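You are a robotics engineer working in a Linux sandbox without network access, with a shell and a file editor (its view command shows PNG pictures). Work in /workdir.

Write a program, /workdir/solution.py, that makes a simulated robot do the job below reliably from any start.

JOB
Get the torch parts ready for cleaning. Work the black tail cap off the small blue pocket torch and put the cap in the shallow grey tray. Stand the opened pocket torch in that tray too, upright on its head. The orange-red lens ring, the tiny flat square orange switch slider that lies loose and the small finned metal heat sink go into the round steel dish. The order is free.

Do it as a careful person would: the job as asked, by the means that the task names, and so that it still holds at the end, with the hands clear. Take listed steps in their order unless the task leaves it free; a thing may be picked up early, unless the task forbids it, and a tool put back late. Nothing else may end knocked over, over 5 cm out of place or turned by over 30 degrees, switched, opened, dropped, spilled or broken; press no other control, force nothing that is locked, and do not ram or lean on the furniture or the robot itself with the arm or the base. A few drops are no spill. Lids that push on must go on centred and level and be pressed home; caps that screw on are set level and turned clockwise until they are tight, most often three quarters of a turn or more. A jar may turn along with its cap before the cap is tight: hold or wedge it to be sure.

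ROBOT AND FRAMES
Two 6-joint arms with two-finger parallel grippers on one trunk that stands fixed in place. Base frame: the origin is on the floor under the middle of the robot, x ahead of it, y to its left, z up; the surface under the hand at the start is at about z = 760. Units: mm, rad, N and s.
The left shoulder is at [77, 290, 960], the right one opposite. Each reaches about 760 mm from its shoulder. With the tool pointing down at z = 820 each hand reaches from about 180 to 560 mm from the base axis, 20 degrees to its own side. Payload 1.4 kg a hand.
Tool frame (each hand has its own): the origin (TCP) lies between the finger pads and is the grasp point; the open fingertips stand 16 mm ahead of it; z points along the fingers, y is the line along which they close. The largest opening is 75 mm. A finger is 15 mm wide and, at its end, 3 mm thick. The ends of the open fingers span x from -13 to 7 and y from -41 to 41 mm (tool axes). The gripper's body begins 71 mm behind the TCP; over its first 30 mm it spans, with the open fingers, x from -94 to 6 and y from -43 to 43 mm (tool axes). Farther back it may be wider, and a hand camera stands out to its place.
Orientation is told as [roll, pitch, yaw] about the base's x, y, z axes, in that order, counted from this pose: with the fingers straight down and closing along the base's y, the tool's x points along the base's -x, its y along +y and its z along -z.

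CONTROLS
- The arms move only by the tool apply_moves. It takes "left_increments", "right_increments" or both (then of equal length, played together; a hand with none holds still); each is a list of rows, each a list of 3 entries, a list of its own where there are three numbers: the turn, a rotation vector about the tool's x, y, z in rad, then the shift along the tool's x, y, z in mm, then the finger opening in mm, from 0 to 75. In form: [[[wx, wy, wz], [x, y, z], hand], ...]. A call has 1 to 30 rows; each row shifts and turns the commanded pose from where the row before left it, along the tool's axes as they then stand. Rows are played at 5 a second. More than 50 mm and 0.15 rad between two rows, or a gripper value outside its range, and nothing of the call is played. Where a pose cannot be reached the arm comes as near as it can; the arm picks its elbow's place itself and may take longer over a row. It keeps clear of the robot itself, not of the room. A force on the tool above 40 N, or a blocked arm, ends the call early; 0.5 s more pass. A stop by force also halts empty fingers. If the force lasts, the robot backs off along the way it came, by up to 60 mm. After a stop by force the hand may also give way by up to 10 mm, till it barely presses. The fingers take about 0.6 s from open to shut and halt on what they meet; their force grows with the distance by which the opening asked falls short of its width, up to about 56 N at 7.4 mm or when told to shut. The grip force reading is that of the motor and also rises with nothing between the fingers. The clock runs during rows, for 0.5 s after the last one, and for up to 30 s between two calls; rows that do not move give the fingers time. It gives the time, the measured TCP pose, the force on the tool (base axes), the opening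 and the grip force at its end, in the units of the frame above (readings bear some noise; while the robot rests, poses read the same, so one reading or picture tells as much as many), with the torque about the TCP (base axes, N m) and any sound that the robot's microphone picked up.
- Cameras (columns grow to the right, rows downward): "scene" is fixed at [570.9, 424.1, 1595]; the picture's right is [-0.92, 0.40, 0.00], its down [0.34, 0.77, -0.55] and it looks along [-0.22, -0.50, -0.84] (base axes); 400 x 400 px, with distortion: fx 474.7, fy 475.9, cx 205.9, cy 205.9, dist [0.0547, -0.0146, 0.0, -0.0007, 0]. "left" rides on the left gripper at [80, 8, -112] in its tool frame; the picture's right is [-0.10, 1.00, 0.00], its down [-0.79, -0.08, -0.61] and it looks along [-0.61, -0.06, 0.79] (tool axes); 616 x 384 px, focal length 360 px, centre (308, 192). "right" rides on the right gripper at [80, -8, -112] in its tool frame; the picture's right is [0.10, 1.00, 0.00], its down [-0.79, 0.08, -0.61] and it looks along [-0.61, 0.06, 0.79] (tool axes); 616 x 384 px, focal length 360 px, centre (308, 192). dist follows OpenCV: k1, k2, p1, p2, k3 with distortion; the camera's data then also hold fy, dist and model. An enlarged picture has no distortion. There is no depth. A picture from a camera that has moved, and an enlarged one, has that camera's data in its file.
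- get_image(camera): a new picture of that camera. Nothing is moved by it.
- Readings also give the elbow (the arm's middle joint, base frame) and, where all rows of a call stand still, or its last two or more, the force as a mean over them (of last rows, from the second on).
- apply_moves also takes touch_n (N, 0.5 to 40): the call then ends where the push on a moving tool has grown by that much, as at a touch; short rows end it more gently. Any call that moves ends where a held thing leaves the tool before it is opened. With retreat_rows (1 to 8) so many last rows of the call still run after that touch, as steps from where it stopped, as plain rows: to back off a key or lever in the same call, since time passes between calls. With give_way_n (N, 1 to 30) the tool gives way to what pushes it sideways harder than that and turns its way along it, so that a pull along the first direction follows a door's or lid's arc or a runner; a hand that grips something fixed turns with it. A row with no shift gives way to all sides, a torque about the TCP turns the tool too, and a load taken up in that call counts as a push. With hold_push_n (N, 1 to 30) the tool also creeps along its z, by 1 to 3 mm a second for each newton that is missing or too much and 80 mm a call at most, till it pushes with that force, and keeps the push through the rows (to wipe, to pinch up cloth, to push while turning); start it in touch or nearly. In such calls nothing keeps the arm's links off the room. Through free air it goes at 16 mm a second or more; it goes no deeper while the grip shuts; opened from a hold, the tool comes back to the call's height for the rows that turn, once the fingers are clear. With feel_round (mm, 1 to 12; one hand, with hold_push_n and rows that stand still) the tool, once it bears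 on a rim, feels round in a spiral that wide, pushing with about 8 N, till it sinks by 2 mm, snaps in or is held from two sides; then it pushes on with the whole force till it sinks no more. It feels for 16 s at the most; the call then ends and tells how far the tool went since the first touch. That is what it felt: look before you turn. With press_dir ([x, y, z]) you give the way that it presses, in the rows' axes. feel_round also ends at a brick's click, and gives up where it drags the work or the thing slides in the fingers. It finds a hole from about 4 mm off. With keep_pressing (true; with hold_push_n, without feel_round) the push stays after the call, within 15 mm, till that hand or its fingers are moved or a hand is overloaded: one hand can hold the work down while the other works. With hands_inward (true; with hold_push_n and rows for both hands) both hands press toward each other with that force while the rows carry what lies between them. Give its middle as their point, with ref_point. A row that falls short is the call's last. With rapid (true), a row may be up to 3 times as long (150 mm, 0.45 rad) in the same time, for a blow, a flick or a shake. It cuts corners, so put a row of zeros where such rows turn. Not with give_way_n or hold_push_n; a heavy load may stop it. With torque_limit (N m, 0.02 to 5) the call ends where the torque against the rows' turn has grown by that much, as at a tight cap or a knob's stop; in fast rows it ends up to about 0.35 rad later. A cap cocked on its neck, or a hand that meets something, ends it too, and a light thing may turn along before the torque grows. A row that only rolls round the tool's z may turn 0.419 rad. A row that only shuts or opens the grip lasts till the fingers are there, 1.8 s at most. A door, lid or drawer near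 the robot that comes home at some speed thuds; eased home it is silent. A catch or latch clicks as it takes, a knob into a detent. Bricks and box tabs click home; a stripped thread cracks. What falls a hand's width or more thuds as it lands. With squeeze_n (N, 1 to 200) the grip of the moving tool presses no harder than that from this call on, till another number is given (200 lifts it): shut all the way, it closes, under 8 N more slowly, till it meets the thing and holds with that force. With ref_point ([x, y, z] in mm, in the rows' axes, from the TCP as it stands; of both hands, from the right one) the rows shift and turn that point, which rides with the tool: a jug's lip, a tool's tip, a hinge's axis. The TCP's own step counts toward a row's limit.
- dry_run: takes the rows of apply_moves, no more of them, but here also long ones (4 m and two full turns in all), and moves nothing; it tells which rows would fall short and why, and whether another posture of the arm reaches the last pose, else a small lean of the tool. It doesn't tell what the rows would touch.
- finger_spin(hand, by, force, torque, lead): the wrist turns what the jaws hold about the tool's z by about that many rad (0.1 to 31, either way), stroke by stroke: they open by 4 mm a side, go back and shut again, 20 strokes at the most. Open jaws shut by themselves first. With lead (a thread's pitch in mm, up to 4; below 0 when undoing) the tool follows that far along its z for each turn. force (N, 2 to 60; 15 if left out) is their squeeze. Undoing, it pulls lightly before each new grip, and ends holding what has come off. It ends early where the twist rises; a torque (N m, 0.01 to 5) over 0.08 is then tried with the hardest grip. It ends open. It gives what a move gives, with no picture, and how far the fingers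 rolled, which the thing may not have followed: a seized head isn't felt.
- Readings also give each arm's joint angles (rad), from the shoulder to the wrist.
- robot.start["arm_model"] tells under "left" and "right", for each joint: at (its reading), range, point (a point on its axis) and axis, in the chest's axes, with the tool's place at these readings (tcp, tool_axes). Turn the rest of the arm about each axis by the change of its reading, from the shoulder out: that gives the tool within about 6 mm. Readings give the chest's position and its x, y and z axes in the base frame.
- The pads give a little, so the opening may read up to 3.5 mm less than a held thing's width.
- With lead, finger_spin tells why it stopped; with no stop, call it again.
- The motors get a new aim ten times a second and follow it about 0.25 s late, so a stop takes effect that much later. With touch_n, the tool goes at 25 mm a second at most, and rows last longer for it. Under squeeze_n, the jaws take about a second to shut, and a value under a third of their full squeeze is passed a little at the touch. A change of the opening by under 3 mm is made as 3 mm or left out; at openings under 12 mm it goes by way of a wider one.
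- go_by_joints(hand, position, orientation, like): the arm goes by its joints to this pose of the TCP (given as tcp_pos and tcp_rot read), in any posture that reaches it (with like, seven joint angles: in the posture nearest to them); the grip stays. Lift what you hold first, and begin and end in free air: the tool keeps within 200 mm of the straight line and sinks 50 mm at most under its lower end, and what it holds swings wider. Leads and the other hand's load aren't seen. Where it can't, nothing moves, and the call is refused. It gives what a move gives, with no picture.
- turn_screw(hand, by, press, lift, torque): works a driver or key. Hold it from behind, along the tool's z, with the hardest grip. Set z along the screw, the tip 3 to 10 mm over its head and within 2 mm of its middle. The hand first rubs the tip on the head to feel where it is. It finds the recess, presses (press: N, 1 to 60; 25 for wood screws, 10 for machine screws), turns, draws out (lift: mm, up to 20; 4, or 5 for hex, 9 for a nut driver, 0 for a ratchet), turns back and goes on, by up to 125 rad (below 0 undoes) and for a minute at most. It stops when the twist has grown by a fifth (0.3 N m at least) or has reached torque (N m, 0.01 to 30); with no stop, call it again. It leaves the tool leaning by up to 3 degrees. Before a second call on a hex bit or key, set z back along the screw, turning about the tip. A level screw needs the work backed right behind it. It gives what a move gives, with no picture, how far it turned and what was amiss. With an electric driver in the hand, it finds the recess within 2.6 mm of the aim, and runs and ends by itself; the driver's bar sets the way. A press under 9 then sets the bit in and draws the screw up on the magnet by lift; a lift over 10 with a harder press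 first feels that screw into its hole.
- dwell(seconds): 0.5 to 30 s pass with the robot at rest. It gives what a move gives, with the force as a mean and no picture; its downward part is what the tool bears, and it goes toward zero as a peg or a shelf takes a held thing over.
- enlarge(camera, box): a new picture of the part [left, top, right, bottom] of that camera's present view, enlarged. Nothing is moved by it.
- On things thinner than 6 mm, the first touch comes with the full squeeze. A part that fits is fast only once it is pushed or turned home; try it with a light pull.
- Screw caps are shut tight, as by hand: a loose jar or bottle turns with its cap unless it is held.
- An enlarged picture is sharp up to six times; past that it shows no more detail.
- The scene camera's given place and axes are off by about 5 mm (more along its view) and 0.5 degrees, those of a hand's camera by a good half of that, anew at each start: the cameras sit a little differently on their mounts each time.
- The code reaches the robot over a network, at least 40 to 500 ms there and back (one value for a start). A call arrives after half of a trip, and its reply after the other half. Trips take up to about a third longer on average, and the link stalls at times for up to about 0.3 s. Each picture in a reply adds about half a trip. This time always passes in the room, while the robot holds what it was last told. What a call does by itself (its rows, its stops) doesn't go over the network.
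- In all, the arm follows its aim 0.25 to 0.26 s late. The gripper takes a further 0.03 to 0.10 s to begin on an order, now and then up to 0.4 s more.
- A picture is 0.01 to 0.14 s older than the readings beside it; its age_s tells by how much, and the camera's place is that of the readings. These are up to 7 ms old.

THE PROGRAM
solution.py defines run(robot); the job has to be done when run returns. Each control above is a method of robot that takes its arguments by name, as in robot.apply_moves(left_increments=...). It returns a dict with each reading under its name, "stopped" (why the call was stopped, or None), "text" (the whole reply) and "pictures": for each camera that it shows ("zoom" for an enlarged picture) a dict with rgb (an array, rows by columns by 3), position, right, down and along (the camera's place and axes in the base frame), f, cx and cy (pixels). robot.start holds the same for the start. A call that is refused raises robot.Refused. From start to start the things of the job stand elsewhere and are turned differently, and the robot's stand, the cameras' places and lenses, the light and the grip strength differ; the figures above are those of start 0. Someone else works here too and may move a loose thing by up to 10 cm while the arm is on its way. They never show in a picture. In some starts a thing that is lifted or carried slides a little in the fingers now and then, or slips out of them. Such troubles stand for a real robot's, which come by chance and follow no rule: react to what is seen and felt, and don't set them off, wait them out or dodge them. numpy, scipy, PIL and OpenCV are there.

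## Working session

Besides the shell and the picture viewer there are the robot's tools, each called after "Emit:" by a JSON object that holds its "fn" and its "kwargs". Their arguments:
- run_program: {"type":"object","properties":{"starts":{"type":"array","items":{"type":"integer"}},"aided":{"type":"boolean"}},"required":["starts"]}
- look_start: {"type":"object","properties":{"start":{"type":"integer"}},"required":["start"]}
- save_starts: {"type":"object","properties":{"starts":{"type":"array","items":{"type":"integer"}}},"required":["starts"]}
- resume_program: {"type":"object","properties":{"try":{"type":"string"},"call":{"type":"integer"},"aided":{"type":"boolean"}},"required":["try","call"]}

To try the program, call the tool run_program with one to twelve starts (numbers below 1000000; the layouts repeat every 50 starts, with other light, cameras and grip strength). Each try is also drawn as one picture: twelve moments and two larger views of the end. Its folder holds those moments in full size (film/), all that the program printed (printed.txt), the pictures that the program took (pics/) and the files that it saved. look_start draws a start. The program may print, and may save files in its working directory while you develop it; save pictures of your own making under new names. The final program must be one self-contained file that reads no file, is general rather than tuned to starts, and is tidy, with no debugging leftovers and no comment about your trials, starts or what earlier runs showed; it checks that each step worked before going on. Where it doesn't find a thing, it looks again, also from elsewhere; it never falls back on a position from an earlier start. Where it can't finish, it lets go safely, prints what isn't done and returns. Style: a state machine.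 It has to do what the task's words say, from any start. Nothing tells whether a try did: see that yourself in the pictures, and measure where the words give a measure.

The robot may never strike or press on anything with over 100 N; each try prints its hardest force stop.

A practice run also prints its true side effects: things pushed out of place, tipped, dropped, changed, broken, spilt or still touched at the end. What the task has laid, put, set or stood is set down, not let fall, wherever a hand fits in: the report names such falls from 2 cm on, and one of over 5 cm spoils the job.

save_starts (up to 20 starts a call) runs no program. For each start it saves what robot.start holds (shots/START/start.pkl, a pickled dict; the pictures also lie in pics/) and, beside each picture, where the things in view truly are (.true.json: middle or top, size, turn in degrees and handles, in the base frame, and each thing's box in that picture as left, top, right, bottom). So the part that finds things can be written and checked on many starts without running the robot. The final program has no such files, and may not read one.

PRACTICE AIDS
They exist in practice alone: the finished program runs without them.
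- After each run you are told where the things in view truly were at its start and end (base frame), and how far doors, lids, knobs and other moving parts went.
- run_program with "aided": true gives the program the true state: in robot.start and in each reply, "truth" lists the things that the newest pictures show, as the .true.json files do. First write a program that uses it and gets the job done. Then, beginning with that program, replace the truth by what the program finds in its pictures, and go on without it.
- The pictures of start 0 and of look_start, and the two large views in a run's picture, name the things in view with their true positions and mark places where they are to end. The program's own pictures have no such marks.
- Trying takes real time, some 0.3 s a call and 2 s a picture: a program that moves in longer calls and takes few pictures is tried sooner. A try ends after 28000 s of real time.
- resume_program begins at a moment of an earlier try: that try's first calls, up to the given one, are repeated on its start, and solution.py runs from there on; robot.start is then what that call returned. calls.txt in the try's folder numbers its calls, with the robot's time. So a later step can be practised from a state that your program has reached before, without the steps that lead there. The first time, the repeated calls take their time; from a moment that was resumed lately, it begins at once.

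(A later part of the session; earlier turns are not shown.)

```bash
cd /workdir; cat > dev/mont.py <<'E'
import pickle,cv2,numpy as np,sys
def load(s): return pickle.load(open(f'shots/{s}/start.pkl','rb'))
for k in range(2):
    ims=[load(s)['pictures']['scene']['rgb'] for s in range(k*12,k*12+12)]
    M=np.vstack([np.hstack(ims[i*4:i*4+4]) for i in range(3)])
    cv2.imwrite(f'dev/scene{k}.png',M[:,:,::-1])
ims=[np.hstack([load(s)['pictures'][c]['rgb'] for c in ['right','left']]) for s in range(1,5)]
cv2.imwrite('dev/hands.png',np.vstack(ims)[:,:,::-1])
for s in range(30):
    p=load(s)['pictures']['scene']; print(s,p['position'],p['along'],p['f'],load(s)['chest position'], load(s)['left_tcp_pos'],load(s)['right_tcp_pos'])
E
python3 dev/mont.py
```

```text
0 [ 570.9  424.1 1595. ] [-0.221  -0.5027 -0.8357] 474.7 [-0.2, 0.0, 959.9] [306.1, 132.2, 992.8] [307.9, -138.3, 996.0]
1 [1085.6   63.2 1512.5] [-0.6626 -0.2217 -0.7154] 397.6 [-0.0, 0.0, 960.0] [270.4, 42.2, 993.2] [320.3, -229.4, 992.7]
2 [ 996.4 -414.3 1458.1] [-0.5556  0.4593 -0.6931] 418.8 [0.1, -0.0, 960.0] [297.0, 150.3, 991.8] [311.8, -120.0, 992.5]
3 [ 984.   359.7 1421.3] [-0.6502 -0.4194 -0.6335] 404.8 [-0.1, 0.1, 960.0] [257.3, 87.6, 993.0] [258.3, -83.6, 992.8]
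4 [1039.8 -480.9 1427.5] [-0.6446  0.4137 -0.6429] 447.7 [0.0, -0.0, 960.1] [309.8, 120.1, 993.6] [328.7, -216.9, 992.5]
5 [ 734.8 -343.9 1631.7] [-0.3189  0.36   -0.8767] 361.5 [0.1, -0.1, 959.9] [297.4, 152.8, 992.6] [314.5, -111.9, 993.0]
6 [ 956.3  329.5 1547.5] [-0.603  -0.342  -0.7207] 372.1 [0.0, 0.1, 959.9] [290.5, 162.4, 992.9] [275.8, -442.0, 991.0]
7 [1031.4 -279.2 1482.2] [-0.671   0.3034 -0.6765] 433.1 [-0.0, -0.1, 960.0] [303.0, 140.5, 992.8] [308.0, -127.6, 993.1]
8 [ 845.4 -535.  1386.4] [-0.4882  0.6043 -0.6297] 408.3 [-0.0, -0.0, 959.9] [301.2, 141.5, 1021.6] [302.1, -139.7, 992.9]
9 [ 580.9  635.1 1505. ] [-0.2774 -0.6668 -0.6917] 427.5 [0.1, 0.1, 960.1] [264.4, 71.6, 992.9] [326.3, -220.8, 992.7]
10 [ 898.5 -638.9 1353.1] [-0.6114  0.5715 -0.5473] 376.7 [-0.0, -0.2, 959.9] [289.8, 164.5, 1014.7] [268.8, -452.0, 989.6]
11 [1028.7 -284.8 1554.5] [-0.593   0.2905 -0.751 ] 436.4 [0.0, -0.0, 959.8] [253.6, 99.7, 1014.3] [309.7, -122.9, 992.7]
12 [ 449.5 -545.8 1568.8] [-0.0872  0.5996 -0.7955] 391.0 [0.1, 0.0, 959.8] [300.4, 146.7, 993.1] [290.5, -163.0, 992.7]
13 [ 569.5  539.5 1483.2] [-0.2662 -0.6816 -0.6816] 471.3 [-0.0, 0.0, 960.1] [266.8, 61.2, 1019.5] [329.1, -217.4, 992.5]
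14 [1083.  -115.8 1488.9] [-0.717   0.0703 -0.6935] 478.9 [0.1, -0.1, 959.9] [312.6, 113.6, 993.0] [303.9, -135.8, 992.7]
15 [ 679.7 -698.  1381.4] [-0.3122  0.7189 -0.621 ] 416.6 [-0.0, 0.0, 959.9] [270.8, 44.0, 991.4] [297.1, -150.0, 992.9]
16 [ 543.   421.9 1620. ] [-0.2182 -0.4905 -0.8437] 489.0 [0.0, 0.0, 960.1] [311.7, 114.4, 993.4] [306.2, -130.5, 993.3]
17 [ 262.2  670.6 1434.9] [ 0.2563 -0.7354 -0.6273] 440.6 [-0.1, 0.1, 960.2] [262.4, 78.1, 992.8] [289.9, -163.5, 993.0]
18 [ 976.2 -539.5 1371.4] [-0.6417  0.5051 -0.5771] 414.7 [0.1, -0.0, 960.2] [261.7, 79.7, 992.5] [288.9, -161.5, 992.0]
19 [1070.1  246.5 1453.2] [-0.6407 -0.373  -0.6711] 388.6 [0.1, 0.0, 960.0] [267.3, 51.5, 992.1] [284.3, -174.8, 992.7]
20 [ 666.9  495.6 1623.2] [-0.33   -0.4645 -0.8218] 376.5 [0.0, -0.1, 960.1] [255.4, 95.4, 1015.0] [313.0, -115.3, 993.0]
21 [ 756.2 -467.4 1680.2] [-0.3293  0.4144 -0.8484] 345.5 [0.1, -0.2, 960.1] [259.2, 80.6, 992.5] [291.3, -159.9, 991.9]
22 [1164.2 -268.8 1874.6] [-0.5913  0.1809 -0.7859] 539.8 [-0.0, -0.0, 960.0] [307.2, 133.5, 993.2] [303.2, -137.2, 992.9]
23 [ 549.4  439.5 1587.7] [-0.2378 -0.5114 -0.8258] 445.0 [-0.0, 0.1, 959.9] [302.4, 138.1, 992.8] [294.5, -154.4, 992.4]
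24 [ 539.8  465.4 1614.8] [-0.184  -0.5348 -0.8247] 433.9 [0.1, -0.0, 960.0] [264.4, 69.8, 992.9] [303.6, -147.6, 995.8]
25 [ 904.1  270.3 1561.1] [-0.6002 -0.257  -0.7575] 374.9 [0.1, -0.1, 960.0] [266.0, 57.4, 993.2] [323.7, -224.0, 992.6]
26 [1075.9  291.7 1431. ] [-0.7126 -0.3704 -0.5958] 424.1 [0.1, -0.1, 960.0] [293.9, 160.6, 992.7] [293.1, -158.6, 992.6]
27 [ 752.5  616.6 1867.8] [-0.2859 -0.4996 -0.8177] 539.8 [0.1, 0.1, 960.2] [301.5, 143.1, 992.9] [312.8, -116.4, 992.7]
28 [ 767.3 -672.7 1475. ] [-0.4048  0.5801 -0.7068] 403.3 [-0.1, 0.0, 960.0] [269.1, 49.6, 993.5] [288.8, -167.2, 992.7]
29 [ 750.7 -735.1 1353.3] [-0.3544  0.7249 -0.5907] 421.7 [-0.0, 0.1, 960.0] [258.5, 81.2, 992.2] [307.0, -142.1, 996.1]
```

View /workdir/dev/scene0.png

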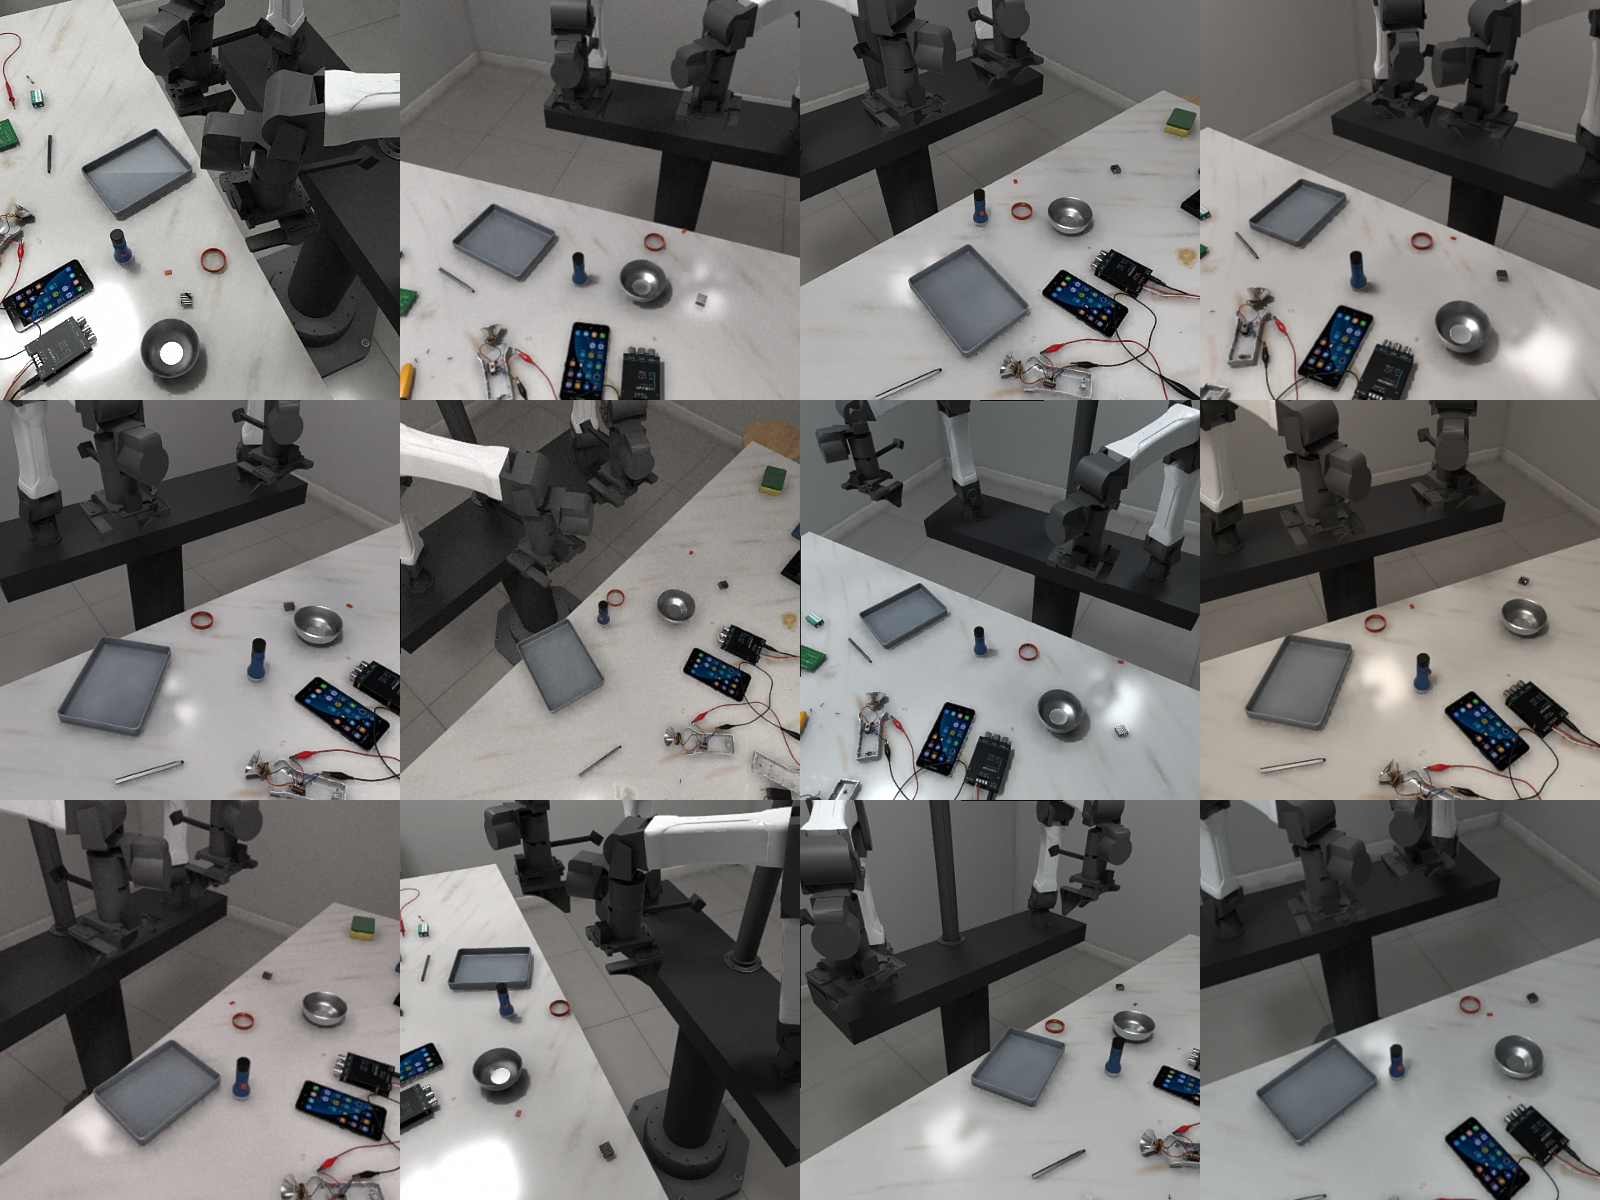

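View /workdir/dev/hands.png

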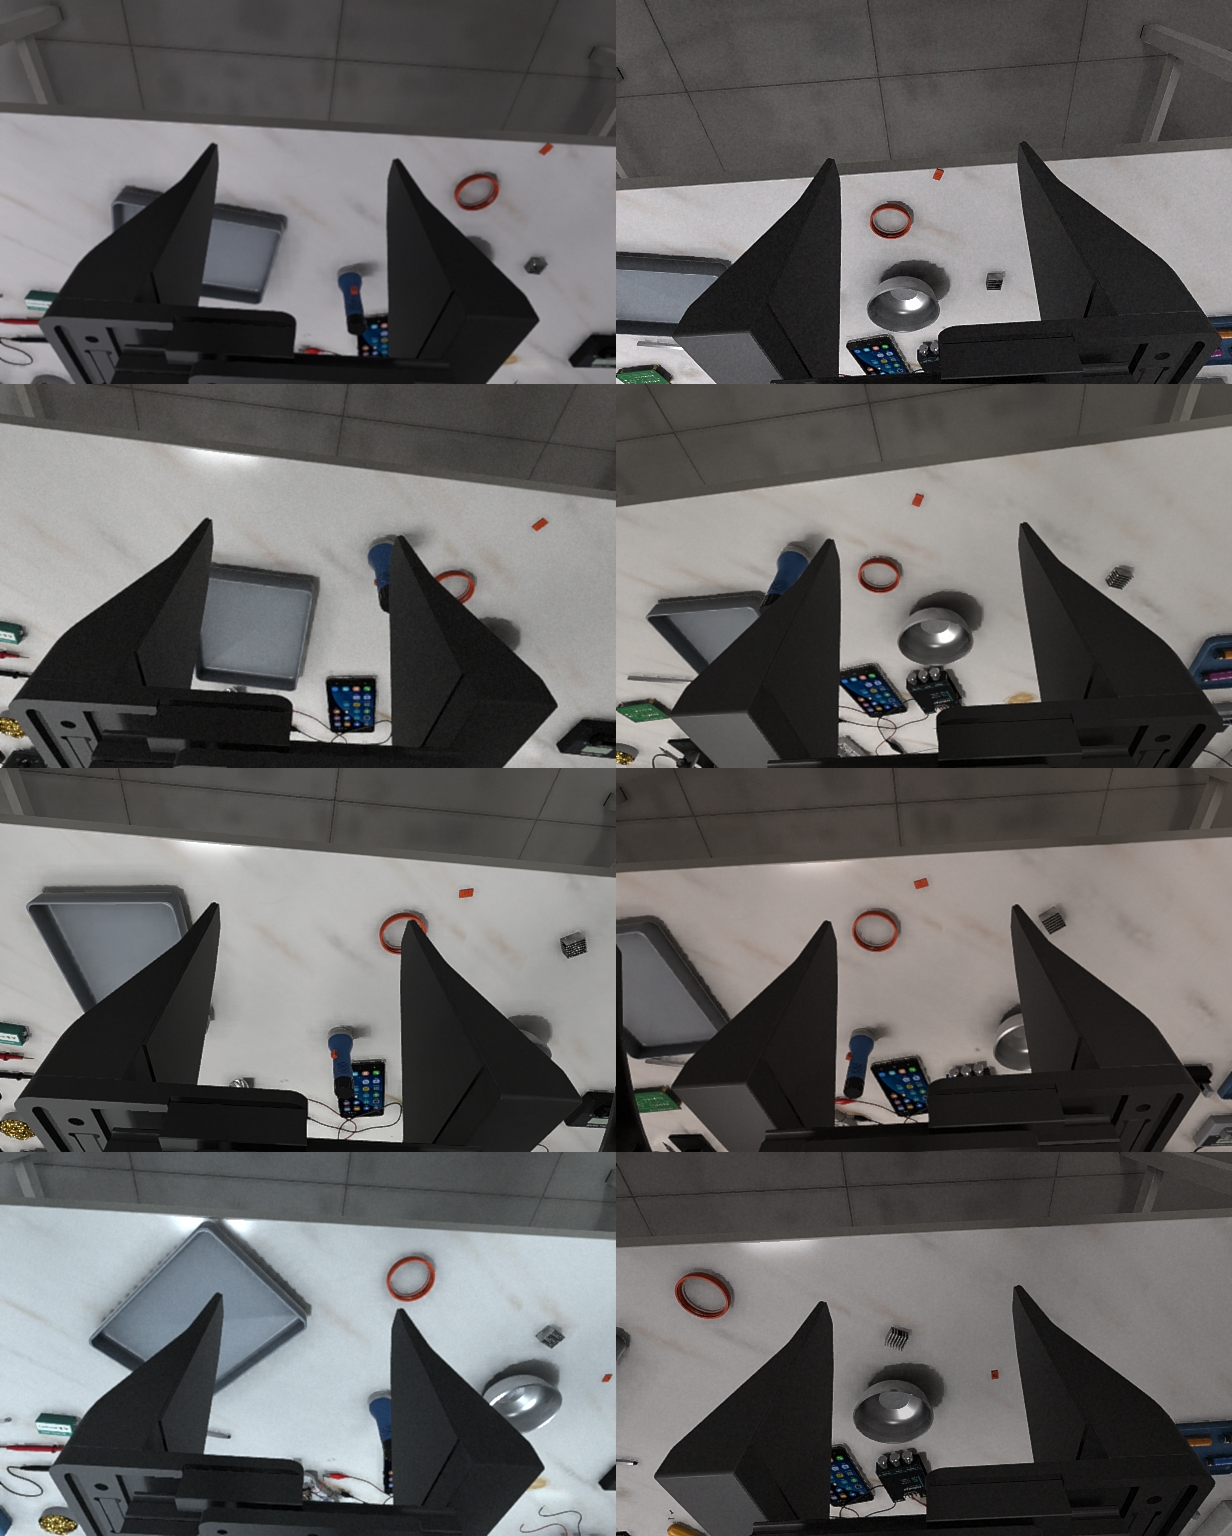

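```bash
cd /workdir; cat > dev/lib0.py <<'E'
import numpy as np, pickle, time, os, sys
from scipy.spatial.transform import Rotation as Rot
R0=np.diag([-1.,1,-1])
def rpy2R(r): return Rot.from_euler('xyz',r).as_matrix()@R0
def R2rpy(R): return Rot.from_matrix(R@R0.T).as_euler('xyz')
class Log:
    def __init__(s,robot):
        s.r=robot; s.log=[('start',{},robot.start)]; s.last=dict(robot.start)
        s.cmd={h:(np.array(robot.start[h+'_tcp_pos'],float),rpy2R(robot.start[h+'_tcp_rot'])) for h in('left','right')}
        s.op={h:robot.start[h+'_opening'] for h in('left','right')}
    def call(s,name,**k):
        t=time.time()
        r=getattr(s.r,name)(**k); s.log.append((name,k,r))
        if 'left_tcp_pos' in r: s.last=r
        return r
    def save(s): pickle.dump(s.log,open('log.pkl','wb'))
    def pose(s,h): return np.array(s.last[h+'_tcp_pos'],float),rpy2R(s.last[h+'_tcp_rot'])
    def move(s,h,p,R,op=None,step=30,still=0,**k):
        p0,Ra=s.cmd[h]; p=np.array(p,float)
        if op is not None: s.op[h]=op
        w=Rot.from_matrix(Ra.T@R).as_rotvec()
        n=int(max(1,np.ceil(np.linalg.norm(p-p0)/step),np.ceil(np.linalg.norm(w)/0.12)))
        rows=[];Rc=Ra
        for i in range(n):
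            rows.append([list(map(float,w/n)),list(map(float,Rc.T@(p-p0)/n)),float(s.op[h])]); Rc=Rc@Rot.from_rotvec(w/n).as_matrix()
        rows+=[[[0,0,0],[0,0,0],float(s.op[h])]]*still
        r=s.call('apply_moves',**{h+'_increments':rows},**k)
        s.cmd[h]=(p,R)
        q,Q=s.pose(h)
        print(h,'cmd',p.round(1),'err',(q-p).round(1),'rot err deg',np.degrees(Rot.from_matrix(Q@R.T).as_rotvec()).round(2),'F',r[h+'_force'],'op',r[h+'_opening'],r['stopped'],'t',r['clock'])
        return r
E
cat > dev/e1.py <<'E'
def run(robot):
    L=Log(robot)
    print(os.getcwd(), sys.version)
    print([a for a in dir(robot) if not a.startswith('_')])
    T={t['name']:t for t in robot.start['truth'] if 'centre' in t}
    for n in ['pocket torch','lens ring','switch cap','used heat sink','steel dish','parts tray']:
        import json
        c=np.array(T[n]['centre']); p=robot.start['pictures']['scene']; d=c-p['position']
        u=p['cx']+p['f']*d@p['right']/(d@p['along']); v=p['cy']+p['f']*d@p['down']/(d@p['along'])
        w=33 if n!='parts tray' else 70
        r=L.call('enlarge',camera='scene',box=[int(u-w),int(v-w),int(u+w),int(v+w)])
        print(r['text']); print({k:(v if k!='rgb' else v.shape) for k,v in r['pictures']['zoom'].items()})
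    r=L.move('left',[330,300,1000],rpy2R([0,0,0]))
    print(r['text']); print(r.keys(), r['pictures'].keys())
    c=np.array(T['pocket torch']['centre'],float)
    for z in (1000,940,900):
        r=L.move('right',[c[0]-30,c[1],z],rpy2R([0,0,0.5]))
        L.call('get_image',camera='right')
    r=L.call('enlarge',camera='right',box=[208,100,408,300]); print({k:(v if k!='rgb' else v.shape) for k,v in r['pictures']['zoom'].items()})
    for op in (40,20,0,75):
        r=L.move('right',[c[0]-30,c[1],900],rpy2R([0,0,0.5]),op=op,still=2)
        L.call('get_image',camera='right')
    r=L.call('dwell',seconds=1); print(r['text'])
    r=L.call('dry_run',right_increments=[[[0,0,0],[-400,0,0],75]]); print(r)
    L.call('get_image',camera='scene')
    L.save()
E
cat dev/lib0.py dev/e1.py > solution.py
```

```text
(no output)
```

Emit:
{"fn": "run_program", "kwargs": {"starts": [0], "aided": true}}

```text
start 0: the program ran to its end; ended at 27 s after 25 calls; force stops 0; side effects: none; picture: runs/003_start0/film.png
truly, at the start (base frame, mm): pocket torch middle [549.0, -33.0, 798.0], turned 179.0 degrees; parts tray top [455.0, -217.0, 764.0], turned -167.0 degrees; lens ring middle [390.0, 46.0, 765.0], turned 26.0 degrees; steel dish middle [531.0, 181.0, 781.0], turned 92.0 degrees; switch cap middle [480.0, 33.0, 761.0], turned 169.0 degrees; used heat sink middle [470.0, 100.0, 766.0], turned 70.0 degrees; parts tray middle [455.0, -217.0, 772.0], turned -167.0 degrees; torch tail cap middle [549.0, -33.0, 844.0], turned 179.0 degrees; pocket torch switch middle [549.0, -18.0, 802.0], slid to -0.0 (shut 0.0, open 6.0); treble knob middle [649.0, 102.0, 771.0], turned to 50.0 degrees (shut -135.0, open 135.0); bass knob middle [654.0, 83.0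, 771.0], turned to -0.0 degrees (shut -135.0, open 135.0); volume knob middle [658.0, 64.0, 771.0], turned to 70.0 degrees (shut 0.0, open 270.0); stylus middle [620.0, -351.0, 764.0], turned 75.0 degrees
truly, at the end (base frame, mm): pocket torch middle [549.0, -33.0, 798.0], turned 179.0 degrees; parts tray top [455.0, -217.0, 764.0], turned -167.0 degrees; lens ring middle [390.0, 46.0, 765.0], turned 26.0 degrees; steel dish middle [531.0, 181.0, 781.0], turned 92.0 degrees; switch cap middle [480.0, 33.0, 761.0], turned 169.0 degrees; used heat sink middle [470.0, 100.0, 766.0], turned 70.0 degrees; parts tray middle [455.0, -217.0, 772.0], turned -167.0 degrees; torch tail cap middle [549.0, -33.0, 844.0], turned 179.0 degrees; pocket torch switch middle [549.0, -18.0, 802.0], slid to -0.0 (shut 0.0, open 6.0); volume knob middle [658.0, 64.0, 771.0], turned to 70.0 degrees (shut 0.0, open 270.0); bass knob middle [654.0, 83.0, 771.0], turned to -0.0 degrees (shut -135.0, open 135.0); phone middle [701.0, -14.0, 764.0], turned -78.0 degrees; treble knob middle [649.0, 102.0, 771.0], turned to 50.0 degrees (shut -135.0, open 135.0); torch reflector middle [711.0, -207.0, 777.0], turned -58.0 degrees; stylus middle [620.0, -351.0, 764.0], turned 75.0 degrees; red clip jaw middle [730.0, -129.0, 767.0], turned to -0.0 degrees (shut 0.0, open 14.0)
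truly, parts that move: pocket torch switch slides from 0 (shut) to 6 (open) mm: -0 at the start, -0 to -0 on the way, -0 at the end; treble knob turns from -135 (shut) to 135 (open) degrees: 50 at the start, 50 to 50 on the way, 50 at the end; bass knob turns from -135 (shut) to 135 (open) degrees: -0 at the start, -0 to -0 on the way, -0 at the end; volume knob turns from 0 (shut) to 270 (open) degrees: 70 at the start, 70 to 70 on the way, 70 at the end; cell tester sliding contact slides from 0 (shut) to 12 (open) mm: 0 at the start, 0 to 0 on the way, 0 at the end; red clip jaw turns from 0 (shut) to 14 (open) degrees: -0 at the start, -0 to -0 on the way, -0 at the end
3.0, 798.0], 'size': [35.0, 35.0, 76.0], 'yaw': 179.0, 'tilt': 0, 'foot_top_z': [760.0, 836.0]}, {'name': 'parts tray', 'top': [455.0, -217.0, 764.0], 'size': [194.0, 144.0], 'yaw': -167.0}, {'name': 'lens ring', 'centre': [390.0, 46.0, 765.0], 'size': [51.0, 49.0, 11.0], 'yaw': 26.0, 'tilt': 0, 'foot_top_z': [760.0, 771.0]}, {'name': 'steel dish', 'centre': [531.0, 181.0, 781.0], 'size': [100.0, 98.0, 41.0], 'yaw': 92.0, 'tilt': 0, 'foot_top_z': [760.0, 801.0]}, {'name': 'switch cap', 'centre': [480.0, 33.0, 761.0], 'size': [14.0, 9.0, 3.0], 'yaw': 169.0, 'tilt': 0, 'foot_top_z': [760.0, 763.0]}, {'name': 'used heat sink', 'centre': [470.0, 100.0, 766.0], 'size': [22.0, 20.0, 13.0], 'yaw': 70.0, 'tilt': 0, 'foot_top_z': [760.0, 773.0]}, {'name': 'parts tray', 'centre': [455.0, -217.0, 772.0], 'size': [200.0, 150.0, 25.0], 'yaw': -167.0, 'tilt': 0, 'foot_top_z': [760.0, 785.0]}, {'name': 'torch tail cap', 'centre': [549.0, -33.0, 844.0], 'size': [25.0, 25.0, 16.0], 'yaw': 179.0, 'tilt': 0, 'foot_top_z': [836.0, 852.0]}, {'name': 'pocket torch switch', 'centre': [549.0, -18.0, 802.0], 'handles': [[549.0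, -16.0, 802.0]], 'moves': 'slides', 'axis': [0.0, 0.0, 1.0], 'now': -0.0, 'shut_open': [0.0, 6.0]}, {'name': 'volume knob', 'centre': [658.0, 64.0, 771.0], 'handles': [[657.0, 64.0, 771.0]], 'moves': 'turns', 'axis': [0.98, 0.22, 0.0], 'pivot': [664.0, 66.0, 771.0], 'now': 70.0, 'shut_open': [0.0, 270.0]}, {'name': 'bass knob', 'centre': [654.0, 83.0, 771.0], 'handles': [[652.0, 83.0, 771.0]], 'moves': 'turns', 'axis': [0.98, 0.22, 0.0], 'pivot': [660.0, 85.0, 771.0], 'now': -0.0, 'shut_open': [-135.0, 135.0]}, {'name': 'phone', 'centre': [701.0, -14.0, 764.0], 'size': [77.0, 153.0, 9.0], 'yaw': -78.0, 'tilt': 0, 'foot_top_z': [760.0, 769.0]}, {'name': 'treble knob', 'centre': [649.0, 102.0, 771.0], 'handles': [[648.0, 102.0, 771.0]], 'moves': 'turns', 'axis': [0.98, 0.22, 0.0], 'pivot': [656.0, 103.0, 771.0], 'now': 50.0, 'shut_open': [-135.0, 135.0]}, {'name': 'torch reflector', 'centre': [711.0, -207.0, 777.0], 'size': [46.0, 45.0, 23.0], 'yaw': -58.0, 'tilt': 69, 'foot_top_z': [752.0, 802.0]}, {'name': 'stylus', 'centre': [620.0, -351.0, 764.0], 'size': [111.0, 8.0, 7.0], 'yaw': 75.0, 'tilt': 0, 'foot_top_z': [760.0, 767.0]}, {'name': 'red clip jaw', 'centre': [730.0, -129.0, 767.0], 'handles': [[731.0, -123.0, 770.0]], 'moves': 'turns', 'axis': [-0.96, 0.27, 0.0], 'pivot': [727.0, -139.0, 767.0], 'now': -0.0, 'shut_open': [0.0, 14.0]}], 'pictures': {}}
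```

```bash
cd /workdir; ls -R runs/003_start0 | head -70; cat runs/003_start0/calls.txt; cut -c1-700 runs/003_start0/printed.txt
```

```text
runs/003_start0:
calls.txt
film
film.png
log.pkl
pics
printed.txt
solution.py

runs/003_start0/film:
00_0s.png
01_6s.png
02_6s.png
03_12s.png
04_12s.png
05_17s.png
06_17s.png
07_23s.png
08_23s.png
09_26s.png
10_26s.png
11_27s.png

runs/003_start0/pics:
000_left.json
000_left.png
000_right.json
000_right.png
000_scene.json
000_scene.png
001_zoom.json
001_zoom.png
002_zoom.json
002_zoom.png
003_zoom.json
003_zoom.png
004_zoom.json
004_zoom.png
005_zoom.json
005_zoom.png
006_zoom.json
006_zoom.png
010_right.json
010_right.png
012_right.json
012_right.png
015_right.json
015_right.png
016_zoom.json
016_zoom.png
018_right.json
018_right.png
021_right.json
021_right.png
023_right.json
023_right.png
026_right.json
026_right.png
029_scene.json
029_scene.png
1 0.2 s enlarge
2 0.9 s enlarge
3 1.5 s enlarge
4 2.1 s enlarge
5 2.8 s enlarge
6 3.5 s enlarge
7 6.0 s apply_moves
8 7.5 s apply_moves
9 8.1 s get_image
10 9.6 s apply_moves
11 10.1 s get_image
12 11.9 s apply_moves
13 12.4 s get_image
14 13.0 s enlarge
15 15.0 s apply_moves
16 15.5 s get_image
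17 17.5 s apply_moves
18 17.9 s get_image
19 20.0 s apply_moves
20 20.4 s get_image
21 22.6 s apply_moves
22 23.1 s get_image
23 25.3 s dwell
24 25.7 s dry_run
25 26.1 s get_image
/workdir/runs/003_start0 3.13.15 (main, Aug  5 2026, 12:25:43) [GCC 15.3.0]
['Refused', 'start']
6.09 times; it has an f, cx and cy of its own
{'position': array([ 570.9,  424.1, 1595. ]), 'right': array([-0.9155,  0.4024,  0.    ]), 'down': array([ 0.3363,  0.7651, -0.5491]), 'along': array([-0.221 , -0.5027, -0.8357]), 'f': 2891.8, 'cx': 727.6, 'cy': -55.3, 'age_s': 0.091, 'rgb': (400, 400, 3)}
6.07 times; it has an f, cx and cy of its own
{'position': array([ 570.9,  424.1, 1595. ]), 'right': array([-0.9155,  0.4024,  0.    ]), 'down': array([ 0.3363,  0.7651, -0.5491]), 'along': array([-0.221 , -0.5027, -0.8357]), 'f': 2880.9, 'cx': 162.9, 'cy': -127.1, 'age_s': 0.066, 'rgb': (400, 400, 3)}
6.07 times; it has an f, cx and cy of its own
{'position': array([ 570.9,  424.1, 1595. ]), 'right': array([-0.9155,  0.4024,  0.    ]), 'down': array([ 0.3363,  0.7651, -0.5491]), 'along': array([-0.221 , -0.5027, -0.8357]), 'f': 2880.9, 'cx': 435.4, 'cy': -199.4, 'age_s': 0.118, 'rgb': (400, 400, 3)}
6.07 times; it has an f, cx and cy of its own
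{'position': array([ 570.9,  424.1, 1595. ]), 'right': array([-0.9155,  0.4024,  0.    ]), 'down': array([ 0.3363,  0.7651, -0.5491]), 'along': array([-0.221 , -0.5027, -0.8357]), 'f': 2880.9, 'cx': 326.4, 'cy': -361.9, 'age_s': 0.129, 'rgb': (400, 400, 3)}
6.08 times; it has an f, cx and cy of its own
{'position': array([ 570.9,  424.1, 1595. ]), 'right': array([-0.9155,  0.4024,  0.    ]), 'down': array([ 0.3363,  0.7651, -0.5491]), 'along': array([-0.221 , -0.5027, -0.8357]), 'f': 2884.5, 'cx': 416.9, 'cy': -668.4, 'age_s': 0.115, 'rgb': (400, 400, 3)}
2.87 times; it has an f, cx and cy of its own
{'position': array([ 570.9,  424.1, 1595. ]), 'right': array([-0.9155,  0.4024,  0.    ]), 'down': array([ 0.3363,  0.7651, -0.5491]), 'along': array([-0.221 , -0.5027, -0.8357]), 'f': 1362.1, 'cx': 399.4, 'cy': 302.2, 'age_s': 0.073, 'rgb': (400, 400, 3)}
left cmd [ 330.  300. 1000.] err [-0.8  0.  -1.8] rot err deg [0.11 0.4  0.29] F [-4.4, -0.3, -2.5] op 75.0 None t 6.0
clock: 6.0
left_tcp_pos: [329.2, 300.0, 998.2]
left_tcp_rot: [0.002, 0.007, 0.005]
left_force: [-4.4, -0.3, -2.5]
left_torque: [0.02, -0.02, 0.06]
left_opening: 75.0
left_grasp_force: 0.1
left_joint angles: [0.0, 0.164, 0.0, 1.576, 1.407, 1.573, 0.005]
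left_elbow: [122.8, 299.9, 1220.1]
right_tcp_pos: [308.1, -138.4, 996.0]
right_tcp_rot: [0.007, -0.021, 0.0]
right_force: [-0.3, 0.7, -0.1]
right_torque: [0.03, -0.04, 0.01]
right_opening: 75.0
right_grasp_force: 0.1
right_joint angles: [0.508, 0.218, 0.0, 1.517, 1.386, 1.574, 0.508]
right_elbow: [127.0, -263.0, 1217.9]
left joints allow a turn about the tool's z of: [2.094, -2.094]
chest position: [-0.2, 0.0, 959.9]
chest axes: [[1.0, 0.0, 0.0], [0.0, 1.0, 0.0], [0.0, 0.0, 1.0]]
dict_keys(['stopped', 'text', 'clock', 'left_tcp_pos', 'left_tcp_rot', 'left_force', 'left_torque', 'left_opening', 'left_grasp_force', 'left_joint angles', 'left_elbow', 'right_tcp_pos', 'right_tcp_rot', 'right_force', 'right_torque', 'right_opening', 'right_grasp_force', 'right_joint angles', 'right_elbow', "left joints allow a turn about the tool's z of", 'chest position', 'chest axes', 'truth', 'pictures']) dict_keys([])
right cmd [ 519.  -33. 1000.] err [-141.3  -71.    -2.7] rot err deg [  0.66  -1.05 -19.82] F [-8.7, -5.1, -4.9] op 75.0 None t 7.5
right cmd [519. -33. 940.] err [-139.8  -69.7   -7.9] rot err deg [  0.13  -0.38 -19.77] F [6.0, 2.8, 0.3] op 75.0 None t 9.6
right cmd [519. -33. 900.] err [-140.3  -70.1   -3.7] rot err deg [  0.57  -0.96 -19.65] F [6.0, 2.7, 0.6] op 75.0 None t 11.9
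{'position': array([ 299. , -124.3, 1006.9]), 'right': array([-2.535e-01,  9.673e-01,  1.000e-04]), 'down': array([0.7549, 0.1978, 0.6254]), 'along': array([ 0.6049,  0.1586, -0.7803]), 'f': 690.8, 'cx': 308.0, 'cy': 176.6, 'age_s': 0.037, 'rgb': (384, 616, 3)}
right cmd [519. -33. 900.] err [-140.6  -70.4   -4.2] rot err deg [  0.55  -0.91 -19.42] F [0.5, -0.4, -0.1] op 40.0 None t 15.0
right cmd [519. -33. 900.] err [-140.6  -70.8   -4.3] rot err deg [  0.48  -0.87 -19.36] F [-0.3, -0.2, -1.0] op 20.0 None t 17.5
right cmd [519. -33. 900.] err [-140.7  -70.6   -4.3] rot err deg [  0.48  -0.87 -19.36] F [-1.6, -1.4, -0.5] op 0.0 None t 20.0
right cmd [519. -33. 900.] err [-140.5  -70.8   -4.2] rot err deg [  0.48  -0.87 -19.36] F [0.0, 0.7, -0.4] op 74.8 None t 22.6
clock: 25.3
left_tcp_pos: [329.7, 299.8, 998.8]
left_tcp_rot: [0.002, 0.003, 0.006]
left_force: [-1.5, -0.4, -1.9]
left_mean force: [-0.73, -0.22, -1.18]
left_torque: [0.02, -0.02, 0.05]
left_opening: 75.0
left_grasp_force: 0.0
left_joint angles: [0.0, 0.164, 0.0, 1.573, 1.408, 1.573, 0.005]
left_elbow: [122.8, 299.9, 1220.1]
right_tcp_pos: [378.5, -103.7, 895.8]
right_tcp_rot: [0.003, -0.017, 0.162]
right_force: [0.7, 0.2, -0.2]
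right_mean force: [-0.02, -0.15, -0.07]
right_torque: [0.07, 0.0, 0.02]
right_opening: 74.8
right_grasp_force: 0.2
right_joint angles: [0.513, 0.572, 0.0, 1.419, 1.134, 1.574, 0.351]
right_elbow: [202.1, -219.9, 1182.0]
chest position: [-0.2, 0.0, 959.9]
chest axes: [[1.0, 0.0, 0.0], [0.0, 1.0, 0.0], [0.0, 0.0, 1.0]]
{'stopped': None, 'text': 'right hand would fall short: row 1 (row 1: joint 4 at its end (1 is at the shoulder); short by 306.0 mm and 0.0 rad; no clear posture reaches the last pose from here)', 'right hand would fall short': 'row 1 (row 1: joint 4 at its end (1 is at the shoulder); short by 306.0 mm and 0.0 rad; no clear posture reaches the last pose from here)', 'truth': [{'name': 'pocket torch', 'centre': [549.0, -33.0, 798.0], 'size': [35.0, 35.0, 76.0], 'yaw': 179.0, 'tilt': 0, 'foot_top_z': [760.0, 836.0]}, {'name': 'parts tray', 'top': [455.0, -217.0, 764.0], 'size': [194.0, 144.0], 'yaw': -167.0}, {'name': 'lens ring', 'centre': [390.0, 46.0, 765.0], 'size': [51.0, 49.0, 11.0], 'yaw
```

View /workdir/runs/003_start0/film.png

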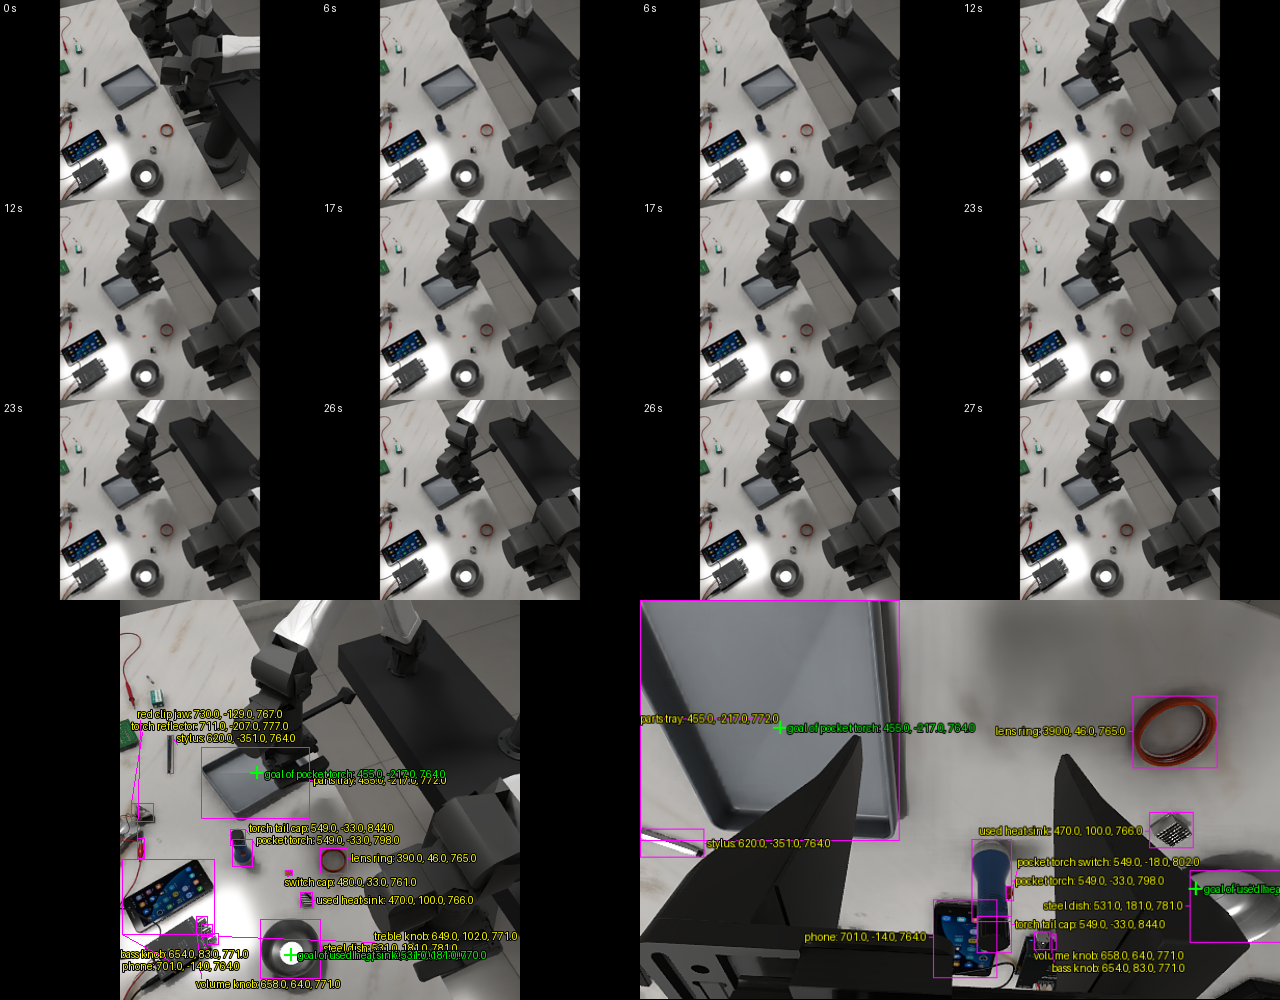

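```bash
cd /workdir; cat > dev/m.py <<'E'
import cv2,sys,numpy as np
def mont(files,out,cols,scale=1.0):
    ims=[cv2.imread(f) if isinstance(f,str) else f for f in files]
    h=max(i.shape[0] for i in ims);w=max(i.shape[1] for i in ims)
    rows=(len(ims)+cols-1)//cols
    M=np.zeros((rows*h,cols*w,3),np.uint8)
    for k,i in enumerate(ims):
        M[k//cols*h:k//cols*h+i.shape[0],k%cols*w:k%cols*w+i.shape[1]]=i
        if isinstance(files[k],str): cv2.putText(M,files[k].split('/')[-1][:-4],(k%cols*w+2,k//cols*h+14),0,.5,(0,255,0),1)
    if scale!=1: M=cv2.resize(M,None,fx=scale,fy=scale,interpolation=cv2.INTER_AREA if scale<1 else cv2.INTER_CUBIC)
    cv2.imwrite(out,M)
if __name__=='__main__':
    mont(sys.argv[4:],sys.argv[1],int(sys.argv[2]),float(sys.argv[3]))
E
P=runs/003_start0/pics; python3 dev/m.py dev/a.png 3 1 $P/00[1-6]_zoom.png; python3 dev/m.py dev/b.png 2 1 $P/015_right.png $P/016_zoom.png $P/021_right.png $P/023_right.png
```

```text
(no output)
```

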